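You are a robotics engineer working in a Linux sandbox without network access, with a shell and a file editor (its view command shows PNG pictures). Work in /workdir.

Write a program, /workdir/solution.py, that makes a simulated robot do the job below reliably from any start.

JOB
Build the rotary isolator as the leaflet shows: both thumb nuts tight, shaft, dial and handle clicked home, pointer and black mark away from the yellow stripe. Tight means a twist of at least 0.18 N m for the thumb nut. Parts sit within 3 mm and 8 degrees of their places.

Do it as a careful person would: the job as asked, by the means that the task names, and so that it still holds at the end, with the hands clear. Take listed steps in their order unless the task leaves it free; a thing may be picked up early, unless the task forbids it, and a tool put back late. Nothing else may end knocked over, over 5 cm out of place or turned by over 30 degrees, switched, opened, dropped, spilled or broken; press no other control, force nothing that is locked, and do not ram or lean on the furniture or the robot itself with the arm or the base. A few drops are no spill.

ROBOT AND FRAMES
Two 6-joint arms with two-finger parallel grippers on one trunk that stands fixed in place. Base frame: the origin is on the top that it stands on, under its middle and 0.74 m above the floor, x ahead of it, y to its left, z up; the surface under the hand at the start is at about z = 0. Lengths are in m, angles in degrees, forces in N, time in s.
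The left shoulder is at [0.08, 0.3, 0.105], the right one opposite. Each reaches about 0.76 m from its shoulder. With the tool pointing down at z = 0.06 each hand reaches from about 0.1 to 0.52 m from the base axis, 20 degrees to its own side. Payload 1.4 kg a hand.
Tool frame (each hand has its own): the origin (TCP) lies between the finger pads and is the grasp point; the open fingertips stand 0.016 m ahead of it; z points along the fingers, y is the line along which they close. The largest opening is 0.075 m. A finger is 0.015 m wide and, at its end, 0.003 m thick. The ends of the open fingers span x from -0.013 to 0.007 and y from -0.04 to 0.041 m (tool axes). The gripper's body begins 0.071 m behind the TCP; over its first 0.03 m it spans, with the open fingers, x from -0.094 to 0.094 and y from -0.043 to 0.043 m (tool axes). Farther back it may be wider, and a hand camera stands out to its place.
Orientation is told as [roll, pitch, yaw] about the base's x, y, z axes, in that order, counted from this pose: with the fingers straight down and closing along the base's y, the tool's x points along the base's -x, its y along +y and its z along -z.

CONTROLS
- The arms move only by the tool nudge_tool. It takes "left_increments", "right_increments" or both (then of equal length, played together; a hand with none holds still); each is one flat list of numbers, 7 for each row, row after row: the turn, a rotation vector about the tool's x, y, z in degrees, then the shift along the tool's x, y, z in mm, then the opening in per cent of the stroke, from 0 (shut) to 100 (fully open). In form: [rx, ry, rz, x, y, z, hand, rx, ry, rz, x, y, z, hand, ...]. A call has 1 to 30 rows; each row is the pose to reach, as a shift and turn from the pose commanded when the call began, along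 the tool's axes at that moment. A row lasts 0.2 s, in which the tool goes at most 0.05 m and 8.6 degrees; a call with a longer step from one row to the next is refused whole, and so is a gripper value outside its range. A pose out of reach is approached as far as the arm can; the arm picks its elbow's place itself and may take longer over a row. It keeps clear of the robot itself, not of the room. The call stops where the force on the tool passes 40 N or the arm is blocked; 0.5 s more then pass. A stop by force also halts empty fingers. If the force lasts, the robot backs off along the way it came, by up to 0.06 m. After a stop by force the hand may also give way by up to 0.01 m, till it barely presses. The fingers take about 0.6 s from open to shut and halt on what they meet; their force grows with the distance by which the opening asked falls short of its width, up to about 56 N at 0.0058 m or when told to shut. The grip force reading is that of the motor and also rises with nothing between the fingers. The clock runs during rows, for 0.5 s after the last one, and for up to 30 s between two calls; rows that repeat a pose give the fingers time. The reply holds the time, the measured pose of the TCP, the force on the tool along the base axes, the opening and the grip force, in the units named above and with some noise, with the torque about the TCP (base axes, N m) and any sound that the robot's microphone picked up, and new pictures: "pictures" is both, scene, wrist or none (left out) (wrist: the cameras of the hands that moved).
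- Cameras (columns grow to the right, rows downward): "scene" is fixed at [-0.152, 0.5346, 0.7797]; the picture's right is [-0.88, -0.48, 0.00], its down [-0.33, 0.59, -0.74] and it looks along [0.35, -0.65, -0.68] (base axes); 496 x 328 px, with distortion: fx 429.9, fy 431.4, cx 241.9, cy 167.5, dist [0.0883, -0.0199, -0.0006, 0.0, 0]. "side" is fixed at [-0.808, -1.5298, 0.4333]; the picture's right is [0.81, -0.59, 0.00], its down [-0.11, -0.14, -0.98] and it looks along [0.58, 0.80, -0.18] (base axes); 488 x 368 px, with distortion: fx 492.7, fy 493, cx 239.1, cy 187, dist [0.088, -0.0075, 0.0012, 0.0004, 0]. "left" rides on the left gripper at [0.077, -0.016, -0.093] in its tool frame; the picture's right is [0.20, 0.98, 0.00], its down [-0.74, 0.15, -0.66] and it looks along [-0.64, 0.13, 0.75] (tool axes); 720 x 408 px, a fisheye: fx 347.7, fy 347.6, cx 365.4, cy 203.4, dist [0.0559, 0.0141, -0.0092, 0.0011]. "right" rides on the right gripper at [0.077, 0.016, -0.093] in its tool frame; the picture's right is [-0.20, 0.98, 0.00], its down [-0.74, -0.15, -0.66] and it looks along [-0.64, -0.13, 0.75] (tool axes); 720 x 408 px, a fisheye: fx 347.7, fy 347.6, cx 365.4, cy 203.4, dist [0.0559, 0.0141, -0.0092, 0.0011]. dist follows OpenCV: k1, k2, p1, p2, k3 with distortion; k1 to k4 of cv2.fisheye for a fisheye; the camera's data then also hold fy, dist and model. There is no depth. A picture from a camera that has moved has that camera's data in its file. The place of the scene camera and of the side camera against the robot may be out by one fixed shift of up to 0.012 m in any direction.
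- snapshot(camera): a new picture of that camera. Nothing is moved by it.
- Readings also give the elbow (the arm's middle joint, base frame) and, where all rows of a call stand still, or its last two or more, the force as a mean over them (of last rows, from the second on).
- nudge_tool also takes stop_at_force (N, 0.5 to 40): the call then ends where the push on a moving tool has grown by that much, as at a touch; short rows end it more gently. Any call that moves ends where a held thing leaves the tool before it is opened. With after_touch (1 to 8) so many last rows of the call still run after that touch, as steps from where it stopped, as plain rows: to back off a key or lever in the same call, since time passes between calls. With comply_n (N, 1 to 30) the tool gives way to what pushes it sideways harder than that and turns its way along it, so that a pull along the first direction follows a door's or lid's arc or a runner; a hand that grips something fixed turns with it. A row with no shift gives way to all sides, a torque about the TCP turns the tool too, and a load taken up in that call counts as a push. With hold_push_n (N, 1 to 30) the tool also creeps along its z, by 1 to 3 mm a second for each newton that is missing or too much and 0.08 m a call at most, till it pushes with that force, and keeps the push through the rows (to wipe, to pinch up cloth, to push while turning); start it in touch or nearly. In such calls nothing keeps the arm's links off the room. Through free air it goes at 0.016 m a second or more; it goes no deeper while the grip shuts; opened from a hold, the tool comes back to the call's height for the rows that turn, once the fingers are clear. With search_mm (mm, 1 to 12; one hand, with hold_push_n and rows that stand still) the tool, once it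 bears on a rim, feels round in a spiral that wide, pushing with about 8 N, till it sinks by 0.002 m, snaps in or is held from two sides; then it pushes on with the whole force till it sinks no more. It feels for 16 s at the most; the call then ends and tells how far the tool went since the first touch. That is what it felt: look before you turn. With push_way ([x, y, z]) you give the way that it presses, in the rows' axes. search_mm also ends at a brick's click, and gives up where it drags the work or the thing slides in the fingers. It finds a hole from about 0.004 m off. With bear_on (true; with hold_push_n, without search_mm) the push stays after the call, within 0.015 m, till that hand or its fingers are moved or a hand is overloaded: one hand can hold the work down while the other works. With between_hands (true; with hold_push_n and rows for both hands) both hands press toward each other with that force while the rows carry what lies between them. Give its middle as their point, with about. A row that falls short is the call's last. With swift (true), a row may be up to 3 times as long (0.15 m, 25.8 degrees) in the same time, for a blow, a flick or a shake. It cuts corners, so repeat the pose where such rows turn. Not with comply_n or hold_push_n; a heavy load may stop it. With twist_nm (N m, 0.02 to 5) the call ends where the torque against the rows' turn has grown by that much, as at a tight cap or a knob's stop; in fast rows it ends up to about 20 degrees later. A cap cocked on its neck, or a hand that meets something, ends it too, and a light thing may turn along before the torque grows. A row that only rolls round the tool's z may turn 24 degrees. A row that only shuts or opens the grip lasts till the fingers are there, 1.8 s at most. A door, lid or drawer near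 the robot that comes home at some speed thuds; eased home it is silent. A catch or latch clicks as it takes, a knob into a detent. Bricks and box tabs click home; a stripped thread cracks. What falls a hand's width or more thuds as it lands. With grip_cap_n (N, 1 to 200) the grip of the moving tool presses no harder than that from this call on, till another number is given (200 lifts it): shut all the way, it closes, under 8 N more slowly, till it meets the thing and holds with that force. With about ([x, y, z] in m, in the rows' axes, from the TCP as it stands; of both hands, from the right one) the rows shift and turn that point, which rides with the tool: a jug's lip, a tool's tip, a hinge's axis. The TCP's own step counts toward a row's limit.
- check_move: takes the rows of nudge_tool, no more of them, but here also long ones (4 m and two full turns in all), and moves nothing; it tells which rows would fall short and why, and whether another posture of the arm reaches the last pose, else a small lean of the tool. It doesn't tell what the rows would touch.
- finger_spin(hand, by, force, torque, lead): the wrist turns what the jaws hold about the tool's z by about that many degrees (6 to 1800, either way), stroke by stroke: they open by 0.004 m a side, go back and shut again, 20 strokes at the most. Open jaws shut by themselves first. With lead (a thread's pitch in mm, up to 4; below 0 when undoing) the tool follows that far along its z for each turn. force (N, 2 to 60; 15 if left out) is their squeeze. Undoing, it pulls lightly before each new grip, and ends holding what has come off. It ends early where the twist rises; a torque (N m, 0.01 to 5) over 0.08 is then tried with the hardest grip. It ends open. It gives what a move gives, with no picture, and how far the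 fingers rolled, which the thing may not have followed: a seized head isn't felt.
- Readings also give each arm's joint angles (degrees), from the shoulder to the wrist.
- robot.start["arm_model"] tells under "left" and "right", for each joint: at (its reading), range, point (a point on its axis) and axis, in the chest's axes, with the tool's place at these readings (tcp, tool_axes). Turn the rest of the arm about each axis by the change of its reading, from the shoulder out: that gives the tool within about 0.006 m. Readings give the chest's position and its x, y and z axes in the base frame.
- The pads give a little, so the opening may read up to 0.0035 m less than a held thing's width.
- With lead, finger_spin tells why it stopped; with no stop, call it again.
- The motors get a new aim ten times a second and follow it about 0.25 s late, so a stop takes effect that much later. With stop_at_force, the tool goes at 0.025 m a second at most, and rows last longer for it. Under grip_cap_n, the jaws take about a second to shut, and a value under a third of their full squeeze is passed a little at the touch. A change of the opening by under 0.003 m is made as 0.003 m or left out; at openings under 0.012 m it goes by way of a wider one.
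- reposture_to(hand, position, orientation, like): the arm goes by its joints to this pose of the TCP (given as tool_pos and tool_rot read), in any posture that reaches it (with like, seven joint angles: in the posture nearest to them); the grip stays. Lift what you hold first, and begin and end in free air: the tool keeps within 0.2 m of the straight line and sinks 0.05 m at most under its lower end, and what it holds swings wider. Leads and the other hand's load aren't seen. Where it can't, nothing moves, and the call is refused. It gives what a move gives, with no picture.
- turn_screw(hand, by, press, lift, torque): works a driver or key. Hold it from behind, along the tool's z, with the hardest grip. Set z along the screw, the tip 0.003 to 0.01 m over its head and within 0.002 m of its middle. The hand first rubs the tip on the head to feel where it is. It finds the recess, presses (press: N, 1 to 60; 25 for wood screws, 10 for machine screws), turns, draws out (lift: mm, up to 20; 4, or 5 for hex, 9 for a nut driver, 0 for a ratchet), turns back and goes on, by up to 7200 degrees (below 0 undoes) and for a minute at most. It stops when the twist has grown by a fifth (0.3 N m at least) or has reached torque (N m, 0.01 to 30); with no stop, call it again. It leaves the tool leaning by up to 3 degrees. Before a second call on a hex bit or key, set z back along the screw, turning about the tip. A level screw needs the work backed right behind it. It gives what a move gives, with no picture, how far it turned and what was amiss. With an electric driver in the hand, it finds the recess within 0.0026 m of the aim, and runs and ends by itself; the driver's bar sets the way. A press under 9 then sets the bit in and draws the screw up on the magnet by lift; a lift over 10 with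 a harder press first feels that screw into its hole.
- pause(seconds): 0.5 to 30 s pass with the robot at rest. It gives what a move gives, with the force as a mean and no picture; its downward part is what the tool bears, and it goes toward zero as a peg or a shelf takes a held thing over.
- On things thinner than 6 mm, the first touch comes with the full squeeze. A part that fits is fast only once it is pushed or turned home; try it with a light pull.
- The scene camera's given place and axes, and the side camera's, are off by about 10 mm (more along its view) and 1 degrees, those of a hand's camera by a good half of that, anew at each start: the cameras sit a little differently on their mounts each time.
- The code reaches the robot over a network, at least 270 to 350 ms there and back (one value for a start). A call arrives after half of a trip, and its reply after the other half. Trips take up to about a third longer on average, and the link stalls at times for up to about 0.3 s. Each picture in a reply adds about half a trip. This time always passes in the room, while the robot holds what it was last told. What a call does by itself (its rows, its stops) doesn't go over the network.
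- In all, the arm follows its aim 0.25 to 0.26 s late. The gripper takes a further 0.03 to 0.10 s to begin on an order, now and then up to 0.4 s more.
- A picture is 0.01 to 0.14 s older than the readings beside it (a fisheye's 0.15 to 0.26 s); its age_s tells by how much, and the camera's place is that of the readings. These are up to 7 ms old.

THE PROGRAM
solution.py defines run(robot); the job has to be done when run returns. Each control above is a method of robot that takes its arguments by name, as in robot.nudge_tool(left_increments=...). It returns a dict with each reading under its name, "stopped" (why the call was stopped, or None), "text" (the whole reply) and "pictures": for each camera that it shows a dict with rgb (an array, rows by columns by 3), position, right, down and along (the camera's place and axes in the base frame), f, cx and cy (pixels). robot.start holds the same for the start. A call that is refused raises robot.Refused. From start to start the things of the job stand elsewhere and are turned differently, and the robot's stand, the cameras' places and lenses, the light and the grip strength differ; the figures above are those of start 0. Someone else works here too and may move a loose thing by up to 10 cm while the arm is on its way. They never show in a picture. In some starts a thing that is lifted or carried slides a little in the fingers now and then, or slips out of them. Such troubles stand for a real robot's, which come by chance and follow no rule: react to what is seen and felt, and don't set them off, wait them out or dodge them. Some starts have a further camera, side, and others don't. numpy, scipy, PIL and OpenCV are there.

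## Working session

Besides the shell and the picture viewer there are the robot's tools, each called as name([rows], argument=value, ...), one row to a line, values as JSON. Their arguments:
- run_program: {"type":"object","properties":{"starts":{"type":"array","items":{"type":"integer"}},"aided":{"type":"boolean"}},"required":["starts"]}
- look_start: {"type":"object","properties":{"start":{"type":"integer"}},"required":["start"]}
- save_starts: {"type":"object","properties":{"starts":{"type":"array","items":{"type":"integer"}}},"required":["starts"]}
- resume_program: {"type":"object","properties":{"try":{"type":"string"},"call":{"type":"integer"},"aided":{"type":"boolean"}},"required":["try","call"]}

Start 0 reads:
clock: 0.0
left_tool_pos: [0.3994, 0.2968, 0.1322]
left_tool_rot: [-0.5, -0.4, 0.5]
left_contact_force: [-0.2, 0.6, -1.0]
left_moment: [-0.01, -0.01, 0.05]
left_width: 0.075
left_grip_force: 0.0
left_joint angles: [0.2, 24.8, 0.0, 72.5, 82.2, 89.5, 0.8]
left_elbow: [0.1911, 0.2992, 0.3449]
right_tool_pos: [0.3997, -0.2969, 0.1309]
right_tool_rot: [0.5, -0.4, -0.5]
right_contact_force: [-0.4, 0.7, 0.3]
right_moment: [-0.01, 0.02, 0.01]
right_width: 0.075
right_grip_force: 0.1
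right_joint angles: [0.2, 24.9, 0.0, 72.7, 82.0, 89.5, 0.8]
right_elbow: [0.191, -0.2992, 0.345]
chest position: [-0.0001, 0.0, 0.1051]
chest axes: [[1.0, 0.0, 0.0], [0.0, 1.0, 0.0], [0.0, 0.0, 1.0]]
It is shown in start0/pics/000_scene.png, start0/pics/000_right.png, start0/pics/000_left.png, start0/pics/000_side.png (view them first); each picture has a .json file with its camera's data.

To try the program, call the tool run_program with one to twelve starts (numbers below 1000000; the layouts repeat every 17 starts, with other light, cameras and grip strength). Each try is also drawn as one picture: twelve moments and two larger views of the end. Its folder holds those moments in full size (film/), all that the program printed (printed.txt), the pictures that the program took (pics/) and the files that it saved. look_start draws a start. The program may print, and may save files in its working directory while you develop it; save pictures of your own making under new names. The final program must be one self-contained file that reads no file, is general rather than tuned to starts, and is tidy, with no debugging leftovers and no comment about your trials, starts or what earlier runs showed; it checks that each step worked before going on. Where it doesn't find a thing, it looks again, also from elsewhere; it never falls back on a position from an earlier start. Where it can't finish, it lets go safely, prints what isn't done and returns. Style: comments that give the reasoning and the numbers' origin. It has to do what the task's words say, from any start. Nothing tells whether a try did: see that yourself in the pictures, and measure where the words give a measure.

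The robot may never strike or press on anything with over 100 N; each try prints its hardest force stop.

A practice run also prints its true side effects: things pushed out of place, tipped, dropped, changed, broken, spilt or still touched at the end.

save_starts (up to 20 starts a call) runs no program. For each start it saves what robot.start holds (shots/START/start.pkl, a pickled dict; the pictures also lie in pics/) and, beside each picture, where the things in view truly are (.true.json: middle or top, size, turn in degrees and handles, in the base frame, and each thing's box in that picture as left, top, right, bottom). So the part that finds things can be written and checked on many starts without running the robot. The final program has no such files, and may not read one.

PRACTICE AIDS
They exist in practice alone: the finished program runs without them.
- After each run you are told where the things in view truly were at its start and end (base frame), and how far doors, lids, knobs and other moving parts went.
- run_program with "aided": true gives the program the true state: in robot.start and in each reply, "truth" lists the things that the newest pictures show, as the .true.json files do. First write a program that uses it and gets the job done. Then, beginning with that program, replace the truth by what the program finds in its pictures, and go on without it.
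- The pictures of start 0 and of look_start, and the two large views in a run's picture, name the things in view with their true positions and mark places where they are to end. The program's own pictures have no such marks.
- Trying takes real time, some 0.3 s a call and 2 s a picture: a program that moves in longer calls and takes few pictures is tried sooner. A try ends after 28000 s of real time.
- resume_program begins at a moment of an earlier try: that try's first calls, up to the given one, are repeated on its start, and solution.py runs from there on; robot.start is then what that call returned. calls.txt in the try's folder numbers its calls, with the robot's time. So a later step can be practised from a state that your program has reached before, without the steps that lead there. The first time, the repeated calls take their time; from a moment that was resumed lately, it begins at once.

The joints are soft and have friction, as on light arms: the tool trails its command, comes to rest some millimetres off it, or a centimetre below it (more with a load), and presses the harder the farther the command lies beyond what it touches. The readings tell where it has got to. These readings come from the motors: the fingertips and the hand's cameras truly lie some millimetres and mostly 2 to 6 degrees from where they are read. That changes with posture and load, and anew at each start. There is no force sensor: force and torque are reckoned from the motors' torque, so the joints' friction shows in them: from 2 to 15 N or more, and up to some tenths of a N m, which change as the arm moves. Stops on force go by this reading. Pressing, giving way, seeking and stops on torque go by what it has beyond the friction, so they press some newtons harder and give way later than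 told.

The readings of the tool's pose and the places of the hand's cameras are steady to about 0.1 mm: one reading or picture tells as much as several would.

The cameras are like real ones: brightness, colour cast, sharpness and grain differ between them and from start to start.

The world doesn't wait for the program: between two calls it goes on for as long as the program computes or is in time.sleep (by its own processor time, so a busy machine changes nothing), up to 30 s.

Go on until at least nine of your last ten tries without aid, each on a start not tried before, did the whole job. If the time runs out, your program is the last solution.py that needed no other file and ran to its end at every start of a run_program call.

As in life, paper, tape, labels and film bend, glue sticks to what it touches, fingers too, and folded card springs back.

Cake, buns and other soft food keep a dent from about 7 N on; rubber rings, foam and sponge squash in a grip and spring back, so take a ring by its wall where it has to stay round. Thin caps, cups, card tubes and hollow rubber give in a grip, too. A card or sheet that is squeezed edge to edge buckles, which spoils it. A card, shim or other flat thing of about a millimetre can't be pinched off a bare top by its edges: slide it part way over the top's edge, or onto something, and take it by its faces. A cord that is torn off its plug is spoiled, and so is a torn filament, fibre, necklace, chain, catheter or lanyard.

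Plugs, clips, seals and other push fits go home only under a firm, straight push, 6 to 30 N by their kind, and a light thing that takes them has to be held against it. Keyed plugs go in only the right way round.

```bash
cd /workdir; ls -laR . | head -50; nproc; free -g; python3 -c "import cv2, numpy, scipy; print(cv2.__version__, numpy.__version__, scipy.__version__)"
```

```text
.:
total 16
drwxr-xr-x  4 agent agent 4096 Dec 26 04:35 .
drwxr-xr-x 22 root  root  4096 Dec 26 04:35 ..
drwxr-xr-x  2 agent agent 4096 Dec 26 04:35 pics
drwxr-xr-x  3 agent agent 4096 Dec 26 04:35 start0

./pics:
total 8
drwxr-xr-x 2 agent agent 4096 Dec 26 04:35 .
drwxr-xr-x 4 agent agent 4096 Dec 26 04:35 ..

./start0:
total 12
drwxr-xr-x 3 agent agent 4096 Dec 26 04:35 .
drwxr-xr-x 4 agent agent 4096 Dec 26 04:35 ..
drwxr-xr-x 2 agent agent 4096 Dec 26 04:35 pics

./start0/pics:
total 1164
drwxr-xr-x 2 agent agent   4096 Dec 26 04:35 .
drwxr-xr-x 3 agent agent   4096 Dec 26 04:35 ..
-rw-r--r-- 1 agent agent    272 Jan  1  1970 000_left.json
-rw-r--r-- 1 agent agent 311370 Jan  1  1970 000_left.png
-rw-r--r-- 1 agent agent    274 Jan  1  1970 000_right.json
-rw-r--r-- 1 agent agent 334755 Jan  1  1970 000_right.png
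-rw-r--r-- 1 agent agent    273 Jan  1  1970 000_scene.json
-rw-r--r-- 1 agent agent 243429 Jan  1  1970 000_scene.png
-rw-r--r-- 1 agent agent    275 Jan  1  1970 000_side.json
-rw-r--r-- 1 agent agent 269266 Jan  1  1970 000_side.png
2
               total        used        free      shared  buff/cache   available
Mem:               3           0           3           0           0           3
Swap:              0           0           0
4.12.0 2.3.5 1.16.1
```

View /workdir/start0/pics/000_scene.png

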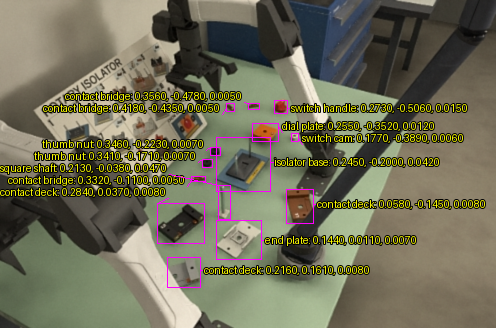

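View /workdir/start0/pics/000_right.png

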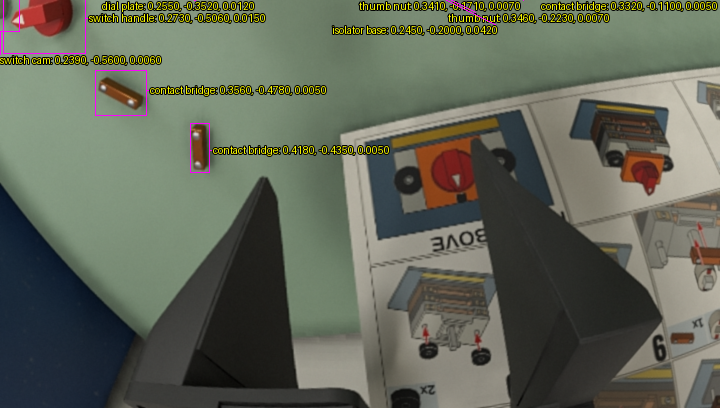

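View /workdir/start0/pics/000_left.png

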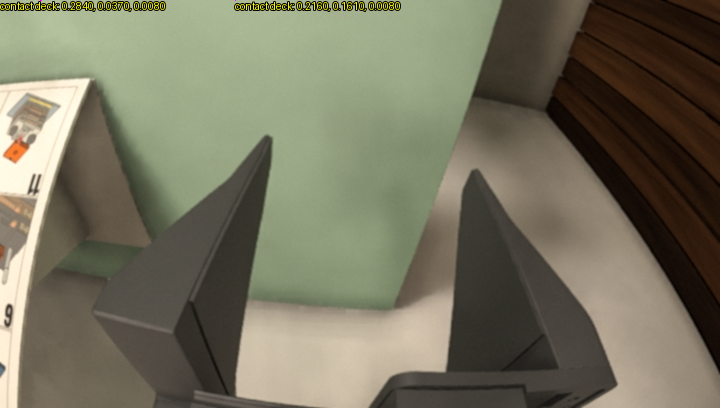

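View /workdir/start0/pics/000_side.png

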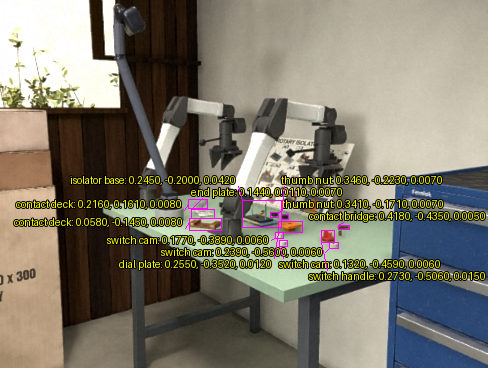

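save_starts(starts=[0,1,2,3,4,5,6,7,8,9,10,11,12,13,14,15,16])

```text
shots/0: start.pkl, pics/000_scene.true.json, pics/000_right.true.json, pics/000_left.true.json, pics/000_side.true.json
shots/1: start.pkl, pics/000_scene.true.json, pics/000_right.true.json, pics/000_left.true.json, pics/000_side.true.json
shots/2: start.pkl, pics/000_scene.true.json, pics/000_right.true.json, pics/000_left.true.json, pics/000_side.true.json
shots/3: start.pkl, pics/000_scene.true.json, pics/000_right.true.json, pics/000_left.true.json, pics/000_side.true.json
shots/4: start.pkl, pics/000_scene.true.json, pics/000_right.true.json, pics/000_left.true.json, pics/000_side.true.json
shots/5: start.pkl, pics/000_scene.true.json, pics/000_right.true.json, pics/000_left.true.json, pics/000_side.true.json
shots/6: start.pkl, pics/000_scene.true.json, pics/000_right.true.json, pics/000_left.true.json, pics/000_side.true.json
shots/7: start.pkl, pics/000_scene.true.json, pics/000_right.true.json, pics/000_left.true.json, pics/000_side.true.json
shots/8: start.pkl, pics/000_scene.true.json, pics/000_right.true.json, pics/000_left.true.json, pics/000_side.true.json
shots/9: start.pkl, pics/000_scene.true.json, pics/000_right.true.json, pics/000_left.true.json, pics/000_side.true.json
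shots/10: start.pkl, pics/000_scene.true.json, pics/000_right.true.json, pics/000_left.true.json, pics/000_side.true.json
shots/11: start.pkl, pics/000_scene.true.json, pics/000_right.true.json, pics/000_left.true.json, pics/000_side.true.json
shots/12: start.pkl, pics/000_scene.true.json, pics/000_right.true.json, pics/000_left.true.json, pics/000_side.true.json
shots/13: start.pkl, pics/000_scene.true.json, pics/000_right.true.json, pics/000_left.true.json, pics/000_side.true.json
shots/14: start.pkl, pics/000_scene.true.json, pics/000_right.true.json, pics/000_left.true.json, pics/000_side.true.json
shots/15: start.pkl, pics/000_scene.true.json, pics/000_right.true.json, pics/000_left.true.json, pics/000_side.true.json
shots/16: start.pkl, pics/000_scene.true.json, pics/000_right.true.json, pics/000_left.true.json, pics/000_side.true.json
```

```bash
cd /workdir; cat start0/pics/*.json; ls -R shots | head -40; pip list 2>/dev/null
```

```text
{"position": [0.3221, 0.2808, 0.2254], "right": [-0.2114, 0.9773, -0.0093], "down": [0.7318, 0.1646, 0.6613], "along": [0.6479, 0.133, -0.75], "f": 347.7, "cx": 365.4, "cy": 203.4, "fy": 347.6, "dist": [0.0559, 0.0141, -0.0092, 0.0011], "model": "fisheye", "age_s": 0.181}{"position": [0.322, -0.2804, 0.2239], "right": [0.2125, 0.9771, 0.0099], "down": [0.7323, -0.166, 0.6605], "along": [0.6469, -0.1331, -0.7508], "f": 347.7, "cx": 365.4, "cy": 203.4, "fy": 347.6, "dist": [0.0559, 0.0141, -0.0092, 0.0011], "model": "fisheye", "age_s": 0.238}{"position": [-0.152, 0.5346, 0.7797], "right": [-0.8766, -0.4812, 0.0], "down": [-0.3252, 0.5925, -0.737], "along": [0.3546, -0.646, -0.6759], "f": 429.9, "cx": 241.9, "cy": 167.5, "fy": 431.4, "dist": [0.0883, -0.0199, -0.0006, 0.0, 0], "model": "radial", "age_s": 0.024}{"position": [-0.808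, -1.5298, 0.4333], "right": [0.8082, -0.5889, 0.0], "down": [-0.1055, -0.1447, -0.9838], "along": [0.5794, 0.7951, -0.1791], "f": 492.7, "cx": 239.1, "cy": 187.0, "fy": 493.0, "dist": [0.088, -0.0075, 0.0012, 0.0004, 0], "model": "radial", "age_s": 0.04}shots:
0
1
10
11
12
13
14
15
16
2
3
4
5
6
7
8
9

shots/0:
pics
start.pkl

shots/0/pics:
000_left.json
000_left.png
000_left.true.json
000_right.json
000_right.png
000_right.true.json
000_scene.json
000_scene.png
000_scene.true.json
000_side.json
000_side.png
000_side.true.json

shots/1:
pics
start.pkl
```

```bash
cd /workdir; cat shots/0/pics/000_scene.true.json; echo; python3 -c "
import pickle
s=pickle.load(open('shots/0/start.pkl','rb'))
for k,v in s.items():
    if k!='pictures': print(k, ':', v)
for k,v in s['pictures'].items(): print(k, {a:(b if a!='rgb' else b.shape) for a,b in v.items()})
"; python3 -m pip list 2>/dev/null; python3 --version; which gcc g++ cc
```

```text
{"time_s": 0.0, "things": [{"name": "contact deck", "centre": [0.058, -0.145, 0.008], "size": [0.094, 0.056, 0.016], "yaw": -56.0, "tilt": 0, "foot_top_z": [0.0, 0.016], "box": [286, 189, 313, 223]}, {"name": "contact bridge", "centre": [0.332, -0.11, 0.005], "size": [0.036, 0.009, 0.01], "yaw": -144.0, "tilt": 0, "foot_top_z": [0.0, 0.01], "box": [191, 176, 205, 181]}, {"name": "switch cam", "centre": [0.177, -0.389, 0.006], "size": [0.019, 0.026, 0.011], "yaw": 169.0, "tilt": 0, "foot_top_z": [0.0, 0.011], "box": [291, 133, 298, 141]}, {"name": "contact deck", "centre": [0.284, 0.037, 0.008], "size": [0.094, 0.056, 0.016], "yaw": -104.0, "tilt": 0, "foot_top_z": [0.0, 0.016], "box": [157, 203, 204, 243]}, {"name": "contact bridge", "centre": [0.356, -0.478, 0.005], "size": [0.036, 0.009, 0.01], "yaw": 43.0, "tilt": 0, "foot_top_z": [0.0, 0.01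], "box": [248, 103, 259, 109]}, {"name": "switch cam", "centre": [0.239, -0.56, 0.006], "size": [0.019, 0.026, 0.011], "yaw": -120.0, "tilt": 0, "foot_top_z": [0.0, 0.011]}, {"name": "contact deck", "centre": [0.216, 0.161, 0.008], "size": [0.094, 0.056, 0.016], "yaw": -133.0, "tilt": 0, "foot_top_z": [0.0, 0.016], "box": [167, 257, 200, 287]}, {"name": "contact bridge", "centre": [0.418, -0.435, 0.005], "size": [0.036, 0.009, 0.01], "yaw": -26.0, "tilt": 0, "foot_top_z": [0.0, 0.01], "box": [226, 103, 234, 111]}, {"name": "switch cam", "centre": [0.132, -0.459, 0.006], "size": [0.019, 0.026, 0.011], "yaw": -84.0, "tilt": 0, "foot_top_z": [0.0, 0.011]}, {"name": "end plate", "centre": [0.144, 0.011, 0.007], "size": [0.094, 0.056, 0.013], "yaw": 80.0, "tilt": 0, "foot_top_z": [0.0, 0.013], "box": [216, 220, 261, 259]}, {"name": "square shaft", "centre": [0.213, -0.038, 0.047], "size": [0.026, 0.02, 0.094], "yaw": -88.0, "tilt": 0, "foot_top_z": [0.0, 0.094], "box": [218, 185, 230, 219]}, {"name": "thumb nut", "centre": [0.341, -0.171, 0.007], "size": [0.026, 0.026, 0.013], "yaw": 25.0, "tilt": 0, "foot_top_z": [0.0, 0.013], "box": [202, 159, 212, 167]}, {"name": "thumb nut", "centre": [0.346, -0.223, 0.007], "size": [0.026, 0.026, 0.013], "yaw": 20.0, "tilt": 0, "foot_top_z": [0.0, 0.013], "box": [210, 147, 220, 155]}, {"name": "dial plate", "centre": [0.255, -0.352, 0.012], "size": [0.056, 0.056, 0.024], "yaw": 87.0, "tilt": 0, "foot_top_z": [0.0, 0.024], "box": [252, 123, 278, 141]}, {"name": "switch handle", "centre": [0.273, -0.506, 0.015], "size": [0.038, 0.039, 0.029], "yaw": 162.0, "tilt": 0, "foot_top_z": [0.0, 0.029], "box": [274, 100, 287, 113]}, {"name": "isolator base", "centre": [0.245, -0.2, 0.042], "size": [0.14, 0.09, 0.083], "yaw": -90.0, "tilt": 0, "foot_top_z":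 [0.0, 0.083], "box": [216, 137, 270, 191]}]}
stopped : None
text : clock: 0.0
left_tool_pos: [0.3994, 0.2968, 0.1322]
left_tool_rot: [-0.5, -0.4, 0.5]
left_contact_force: [-0.2, 0.6, -1.0]
left_moment: [-0.01, -0.01, 0.05]
left_width: 0.075
left_grip_force: 0.0
left_joint angles: [0.2, 24.8, 0.0, 72.5, 82.2, 89.5, 0.8]
left_elbow: [0.1911, 0.2992, 0.3449]
right_tool_pos: [0.3997, -0.2969, 0.1309]
right_tool_rot: [0.5, -0.4, -0.5]
right_contact_force: [-0.4, 0.7, 0.3]
right_moment: [-0.01, 0.02, 0.01]
right_width: 0.075
right_grip_force: 0.1
right_joint angles: [0.2, 24.9, 0.0, 72.7, 82.0, 89.5, 0.8]
right_elbow: [0.191, -0.2992, 0.345]
chest position: [-0.0001, 0.0, 0.1051]
chest axes: [[1.0, 0.0, 0.0], [0.0, 1.0, 0.0], [0.0, 0.0, 1.0]]
clock : 0.0
left_tool_pos : [0.3994, 0.2968, 0.1322]
left_tool_rot : [-0.5, -0.4, 0.5]
left_contact_force : [-0.2, 0.6, -1.0]
left_moment : [-0.01, -0.01, 0.05]
left_width : 0.075
left_grip_force : 0.0
left_joint angles : [0.2, 24.8, 0.0, 72.5, 82.2, 89.5, 0.8]
left_elbow : [0.1911, 0.2992, 0.3449]
right_tool_pos : [0.3997, -0.2969, 0.1309]
right_tool_rot : [0.5, -0.4, -0.5]
right_contact_force : [-0.4, 0.7, 0.3]
right_moment : [-0.01, 0.02, 0.01]
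right_width : 0.075
right_grip_force : 0.1
right_joint angles : [0.2, 24.9, 0.0, 72.7, 82.0, 89.5, 0.8]
right_elbow : [0.191, -0.2992, 0.345]
chest position : [-0.0001, 0.0, 0.1051]
chest axes : [[1.0, 0.0, 0.0], [0.0, 1.0, 0.0], [0.0, 0.0, 1.0]]
arm_model : {'left': {'at': [0.22, 24.83, 0.0, 72.51, 82.21, 89.54, 0.77], 'range': [[-148.0, 173.0], [-88.0, 118.0], [0.0, 0.0], [2.0, 175.0], [-88.0, 88.0], [2.0, 178.0], [-118.0, 118.0]], 'point': [[0.06, 0.3, -0.0409], [0.08, 0.2999, 0.0], [0.08, 0.2999, 0.0], [0.1909, 0.2995, 0.2396], [0.4415, 0.2985, 0.2679], [0.4816, 0.2984, 0.1942], [0.4424, 0.2982, 0.1586]], 'axis': [[0.0, 0.0, -1.0], [0.0039, 1.0, 0.0], [0.0, 0.0, 0.0], [0.0039, 1.0, 0.0], [0.0039, 1.0, 0.0], [1.0, -0.0039, 0.0079], [-0.0079, 0.008, 0.9999]], 'slides': [False, False, False, False, False, False, False], 'tcp': [0.3994, 0.2968, 0.0272], 'tool_axes': [[-0.9999, -0.0095, -0.0078], [-0.0094, 0.9999, -0.0081], [0.0079, -0.008, -0.9999]]}, 'right': {'at': [0.23, 24.88, 0.0, 72.75, 81.95, 89.54, 0.78], 'range': [[-148.0, 173.0], [-88.0, 118.0], [0.0, 0.0], [2.0, 175.0], [-88.0, 88.0], [2.0, 178.0], [-118.0, 118.0]], 'point': [[0.06, -0.3, -0.0409], [0.08, -0.2999, 0.0], [0.08, -0.2999, 0.0], [0.1911, -0.2994, 0.2395], [0.4419, -0.2984, 0.2665], [0.4819, -0.2983, 0.1928], [0.4427, -0.2982, 0.1572]], 'axis': [[0.0, 0.0, 1.0], [-0.004, 1.0, 0.0], [0.0, 0.0, 0.0], [-0.004, 1.0, 0.0], [-0.004, 1.0, 0.0], [-1.0, -0.004, -0.0073], [0.0073, 0.008, -0.9999]], 'slides': [False, False, False, False, False, False, False], 'tcp': [0.3996, -0.2967, 0.0259], 'tool_axes': [[-0.9999, 0.0096, -0.0072], [0.0095, 0.9999, 0.0081], [0.0073, 0.008, -0.9999]]}}
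scene {'position': array([-0.152 ,  0.5346,  0.7797]), 'right': array([-0.8766, -0.4812,  0.    ]), 'down': array([-0.3252,  0.5925, -0.737 ]), 'along': array([ 0.3546, -0.646 , -0.6759]), 'f': 429.9, 'cx': 241.9, 'cy': 167.5, 'fy': 431.4, 'dist': array([ 0.0883, -0.0199, -0.0006,  0.    ,  0.    ]), 'model': 'radial', 'age_s': 0.024, 'rgb': (328, 496, 3)}
right {'position': array([ 0.322 , -0.2804,  0.2239]), 'right': array([0.2125, 0.9771, 0.0099]), 'down': array([ 0.7323, -0.166 ,  0.6605]), 'along': array([ 0.6469, -0.1331, -0.7508]), 'f': 347.7, 'cx': 365.4, 'cy': 203.4, 'fy': 347.6, 'dist': array([ 0.0559,  0.0141, -0.0092,  0.0011]), 'model': 'fisheye', 'age_s': 0.238, 'rgb': (408, 720, 3)}
left {'position': array([0.3221, 0.2808, 0.2254]), 'right': array([-0.2114,  0.9773, -0.0093]), 'down': array([0.7318, 0.1646, 0.6613]), 'along': array([ 0.6479,  0.133 , -0.75  ]), 'f': 347.7, 'cx': 365.4, 'cy': 203.4, 'fy': 347.6, 'dist': array([ 0.0559,  0.0141, -0.0092,  0.0011]), 'model': 'fisheye', 'age_s': 0.181, 'rgb': (408, 720, 3)}
side {'position': array([-0.808 , -1.5298,  0.4333]), 'right': array([ 0.8082, -0.5889,  0.    ]), 'down': array([-0.1055, -0.1447, -0.9838]), 'along': array([ 0.5794,  0.7951, -0.1791]), 'f': 492.7, 'cx': 239.1, 'cy': 187.0, 'fy': 493.0, 'dist': array([ 0.088 , -0.0075,  0.0012,  0.0004,  0.    ]), 'model': 'radial', 'age_s': 0.04, 'rgb': (368, 488, 3)}
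Python 3.13.15which: no gcc in (/usr/local/sbin:/usr/local/bin:/usr/sbin:/usr/bin:/sbin:/bin)
which: no g++ in (/usr/local/sbin:/usr/local/bin:/usr/sbin:/usr/bin:/sbin:/bin)
which: no cc in (/usr/local/sbin:/usr/local/bin:/usr/sbin:/usr/bin:/sbin:/bin)
```

```bash
cd /workdir; mkdir -p v; python3 -c "
import cv2
im=cv2.imread('shots/0/pics/000_scene.png'); cv2.imwrite('v/a.png', cv2.resize(im,None,fx=3,fy=3,interpolation=cv2.INTER_CUBIC))
"
```

```text
(no output)
```

View /workdir/v/a.png

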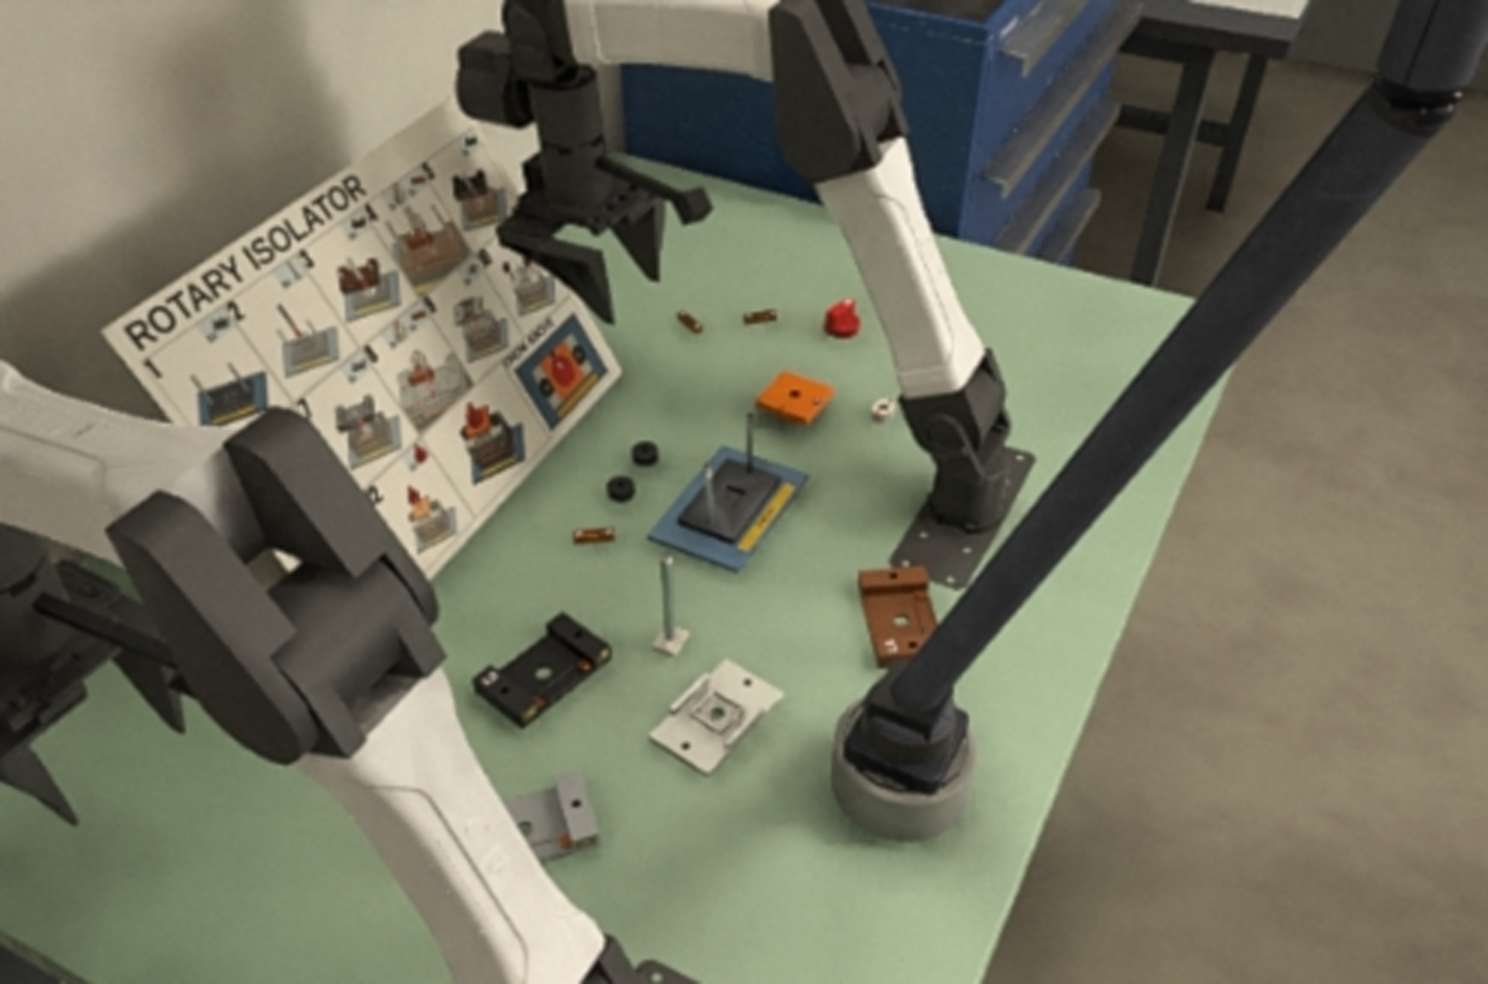

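```bash
cd /workdir; python3 -c "
import cv2, numpy as np
ims=[cv2.imread(f'shots/{i}/pics/000_scene.png') for i in range(17)]
print([i.shape for i in ims])
ims=[cv2.resize(i,(496,328)) for i in ims]
for k in range(2):
    s=ims[k*9:k*9+9]
    while len(s)<9: s.append(np.zeros_like(ims[0]))
    cv2.imwrite(f'v/m{k}.png', np.vstack([np.hstack(s[r*3:r*3+3]) for r in range(3)]))
"
python3 -c "
import json,glob
for i in range(17):
    d={}
    print('---',i)
    t=json.load(open(f'/workdir/shots/{i}/pics/000_scene.true.json'))['things']
    print('; '.join(f\"{x['name'].split()[-1][:4]} {x['centre'][0]:.2f},{x['centre'][1]:.2f},{x['yaw']:.0f}{'' if 'box' in x else '*'}\" for x in t))
"
```

```text
[(328, 496, 3), (328, 496, 3), (328, 496, 3), (328, 496, 3), (328, 496, 3), (328, 496, 3), (328, 496, 3), (328, 496, 3), (328, 496, 3), (328, 496, 3), (328, 496, 3), (328, 496, 3), (328, 496, 3), (328, 496, 3), (328, 496, 3), (328, 496, 3), (328, 496, 3)]
--- 0
deck 0.06,-0.14,-56; brid 0.33,-0.11,-144; cam 0.18,-0.39,169; deck 0.28,0.04,-104; brid 0.36,-0.48,43; cam 0.24,-0.56,-120*; deck 0.22,0.16,-133; brid 0.42,-0.43,-26; cam 0.13,-0.46,-84*; plat 0.14,0.01,80; shaf 0.21,-0.04,-88; nut 0.34,-0.17,25; nut 0.35,-0.22,20; plat 0.26,-0.35,87; hand 0.27,-0.51,162; base 0.24,-0.20,-90
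--- 1
deck 0.19,0.11,-102; brid 0.16,-0.17,-44; cam 0.17,-0.09,-11; deck -0.01,-0.20,61; brid 0.35,-0.41,-92; cam 0.36,-0.30,-78; deck 0.07,0.07,-65; brid 0.25,-0.30,-87; cam 0.48,-0.47,-140; plat 0.23,-0.03,-15; shaf 0.18,-0.24,-10; nut 0.53,-0.31,93; nut 0.58,-0.37,-135; plat 0.44,-0.26,-12; hand 0.45,-0.59,-141; base 0.32,-0.18,-45
--- 2
deck 0.22,0.07,133; brid 0.22,-0.41,161; cam 0.41,-0.19,-103; deck 0.36,-0.01,-144; brid 0.30,-0.48,-156; cam 0.11,-0.20,-140; deck 0.18,0.21,38; brid 0.25,-0.57,-95*; cam 0.14,-0.35,-179; plat 0.15,-0.10,-103; shaf 0.22,-0.04,-123; nut 0.16,-0.56,39; nut 0.41,-0.26,59; plat 0.29,-0.32,-157; hand 0.41,-0.45,124; base 0.29,-0.15,-90
--- 3
deck 0.25,0.11,168; brid 0.27,-0.38,16; cam 0.39,-0.12,-89; deck 0.45,0.10,4; brid 0.14,-0.37,-13; cam 0.24,-0.50,90; deck 0.36,-0.04,-74; brid 0.36,-0.55,-39; cam 0.31,-0.55,-150; plat 0.07,-0.13,-77; shaf 0.18,-0.20,-66; nut 0.38,-0.28,-2; nut 0.35,-0.64,129; plat 0.18,-0.57,7; hand 0.31,-0.49,8; base 0.29,-0.20,-90
--- 4
deck 0.15,-0.04,-141; brid 0.12,-0.39,-1*; cam 0.43,-0.43,-167; deck 0.34,0.20,-132; brid 0.24,-0.48,31; cam 0.28,-0.59,100; deck 0.13,0.09,-8; brid 0.42,-0.12,38; cam 0.14,-0.17,62; plat 0.31,0.07,85; shaf 0.33,-0.03,-71; nut 0.41,-0.29,68; nut 0.23,-0.36,178; plat 0.16,-0.29,-117; hand 0.35,-0.47,-157; leaf 0.58,-0.18,-90
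--- 5
deck 0.15,-0.09,151; brid 0.14,-0.01,143; cam 0.35,-0.29,178; deck 0.37,0.08,-75; brid 0.23,-0.44,67; cam 0.27,-0.34,-112; deck 0.40,0.29,133; brid 0.17,-0.30,45; cam 0.44,-0.18,-119; plat 0.27,0.19,173*; shaf 0.33,-0.01,-62; nut 0.41,-0.40,-84; nut 0.39,-0.49,71; plat 0.28,-0.27,-104; hand 0.20,-0.53,13; base 0.29,-0.15,-90
--- 6
deck 0.17,-0.05,17; brid 0.36,-0.49,-152; cam 0.33,-0.34,53; deck 0.33,0.04,4; brid 0.25,-0.41,-77; cam 0.38,-0.31,-57; deck 0.29,0.22,46; brid 0.39,-0.26,150; cam 0.19,-0.35,-136; plat 0.16,0.10,-162; shaf 0.31,-0.04,-123; nut 0.17,-0.42,23; nut 0.38,-0.19,-82; plat 0.15,-0.21,132; hand 0.14,-0.49,-40*; leaf 0.57,-0.25,-86
--- 7
deck 0.53,0.10,105; brid 0.21,-0.32,-127; cam 0.19,0.00,91; deck 0.39,0.14,-75; brid 0.29,-0.26,107; cam 0.34,-0.57,-112*; deck 0.23,0.19,-117; brid 0.15,-0.49,71; cam 0.20,-0.18,-55; plat 0.39,0.02,-49; shaf 0.24,-0.04,-63; nut 0.34,-0.49,-170; nut 0.36,-0.40,139; plat 0.17,-0.08,-125; hand 0.23,-0.42,-74; leaf 0.58,-0.23,-99
--- 8
deck 0.17,0.11,-40; brid 0.14,-0.46,64; cam 0.23,-0.48,-7*; deck 0.34,0.06,-32; brid 0.41,-0.36,131; cam 0.20,-0.20,-48; deck 0.31,0.21,92; brid 0.23,-0.28,18; cam 0.14,-0.21,173; plat 0.12,-0.04,-138; shaf 0.25,0.00,-93; nut 0.22,-0.53,78; nut 0.41,-0.12,45; plat 0.26,-0.34,84; hand 0.40,-0.43,86; base 0.29,-0.15,-90
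--- 9
deck 0.38,-0.01,10; brid 0.40,-0.14,129; cam 0.41,-0.38,174; deck 0.17,-0.11,-134; brid 0.40,-0.31,66; cam 0.26,-0.41,-73; deck 0.14,0.06,89; brid 0.24,-0.35,-106; cam 0.35,-0.44,-99; plat 0.30,0.21,140; shaf 0.28,-0.03,-114; nut 0.34,-0.33,-24; nut 0.31,-0.55,-122; plat 0.19,-0.42,101; hand 0.15,-0.28,-119; base 0.29,-0.15,-90
--- 10
deck 0.04,0.16,161; brid 0.21,-0.40,53; cam 0.18,0.01,94; deck 0.10,-0.10,-4; brid 0.03,-0.50,-116*; cam 0.40,-0.19,88; deck 0.32,0.01,-52; brid 0.33,-0.44,144; cam 0.21,-0.34,98; plat 0.37,0.12,-157; shaf 0.33,-0.12,-77; nut 0.14,-0.23,-54; nut 0.32,-0.33,153; plat 0.24,-0.27,74; hand 0.13,-0.38,80*; leaf 0.53,-0.15,-93
--- 11
deck 0.16,-0.05,29; brid 0.35,-0.31,81; cam 0.14,-0.51,-77*; deck 0.11,0.09,167; brid 0.07,-0.17,-80*; cam 0.40,-0.14,-80; deck 0.26,0.24,37; brid 0.40,-0.23,-76; cam 0.32,-0.02,118; plat 0.39,0.15,-13; shaf 0.36,-0.05,-104; nut 0.33,-0.51,3; nut 0.39,-0.32,180; plat 0.18,-0.35,-8; hand 0.26,-0.35,-140; leaf 0.56,-0.16,-90
--- 12
deck 0.07,-0.10,14; brid 0.20,-0.09,-117; cam 0.29,-0.30,155; deck 0.14,0.10,-61; brid 0.37,-0.50,-109*; cam 0.30,-0.06,126; deck 0.00,0.14,-129; brid 0.23,-0.37,-58; cam 0.18,-0.32,164; plat 0.41,-0.10,125; shaf 0.18,-0.18,-24; nut 0.60,-0.29,-59; nut 0.38,-0.33,-25; plat 0.44,-0.24,-31; hand 0.59,-0.43,13; base 0.32,-0.18,-45
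--- 13
deck 0.34,-0.04,107; brid 0.26,-0.41,-18; cam 0.27,-0.49,150; deck 0.42,0.13,97; brid 0.13,-0.34,-58; cam 0.18,-0.27,-82; deck 0.26,0.11,-34; brid 0.26,-0.31,-115; cam 0.25,-0.36,-82; plat 0.14,-0.18,-75; shaf 0.28,-0.09,-83; nut 0.32,-0.60,18; nut 0.31,-0.34,-89; plat 0.41,-0.15,-94; hand 0.16,-0.54,40; base 0.29,-0.20,-90
--- 14
deck 0.12,0.15,-103; brid 0.30,-0.46,-68*; cam 0.17,-0.54,-92; deck 0.26,0.05,44; brid 0.18,-0.18,85; cam 0.16,-0.11,-178; deck 0.42,0.17,17; brid 0.34,-0.55,0*; cam 0.11,-0.43,-8; plat 0.41,-0.11,-104; shaf 0.20,-0.06,-79; nut 0.35,-0.40,68; nut 0.28,-0.60,-55*; plat 0.30,-0.28,91; hand 0.41,-0.22,121; base 0.29,-0.15,-90
--- 15
deck 0.46,0.24,-14; brid 0.20,-0.14,37; cam 0.42,-0.13,31; deck 0.38,0.39,159; brid 0.30,-0.39,131; cam 0.25,0.09,123; deck 0.15,-0.06,-85; brid 0.13,-0.36,66*; cam 0.11,-0.17,-113; plat 0.14,0.16,90; shaf 0.37,-0.02,-86; nut 0.25,-0.23,165; nut 0.27,-0.17,-143; plat 0.36,-0.26,10; hand 0.21,-0.38,40; leaf 0.56,-0.10,-91
--- 16
deck 0.33,0.08,-97; brid 0.18,-0.12,41; cam 0.37,-0.06,20; deck 0.09,0.12,-6; brid 0.44,-0.44,145; cam 0.17,-0.27,-17; deck 0.22,0.17,-13; brid 0.25,-0.40,-23; cam 0.40,-0.20,90; plat 0.17,-0.03,74; shaf 0.26,-0.04,-103; nut 0.33,-0.53,-80; nut 0.32,-0.41,151; plat 0.39,-0.28,78; hand 0.15,-0.20,-95; leaf 0.58,-0.21,-89
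```

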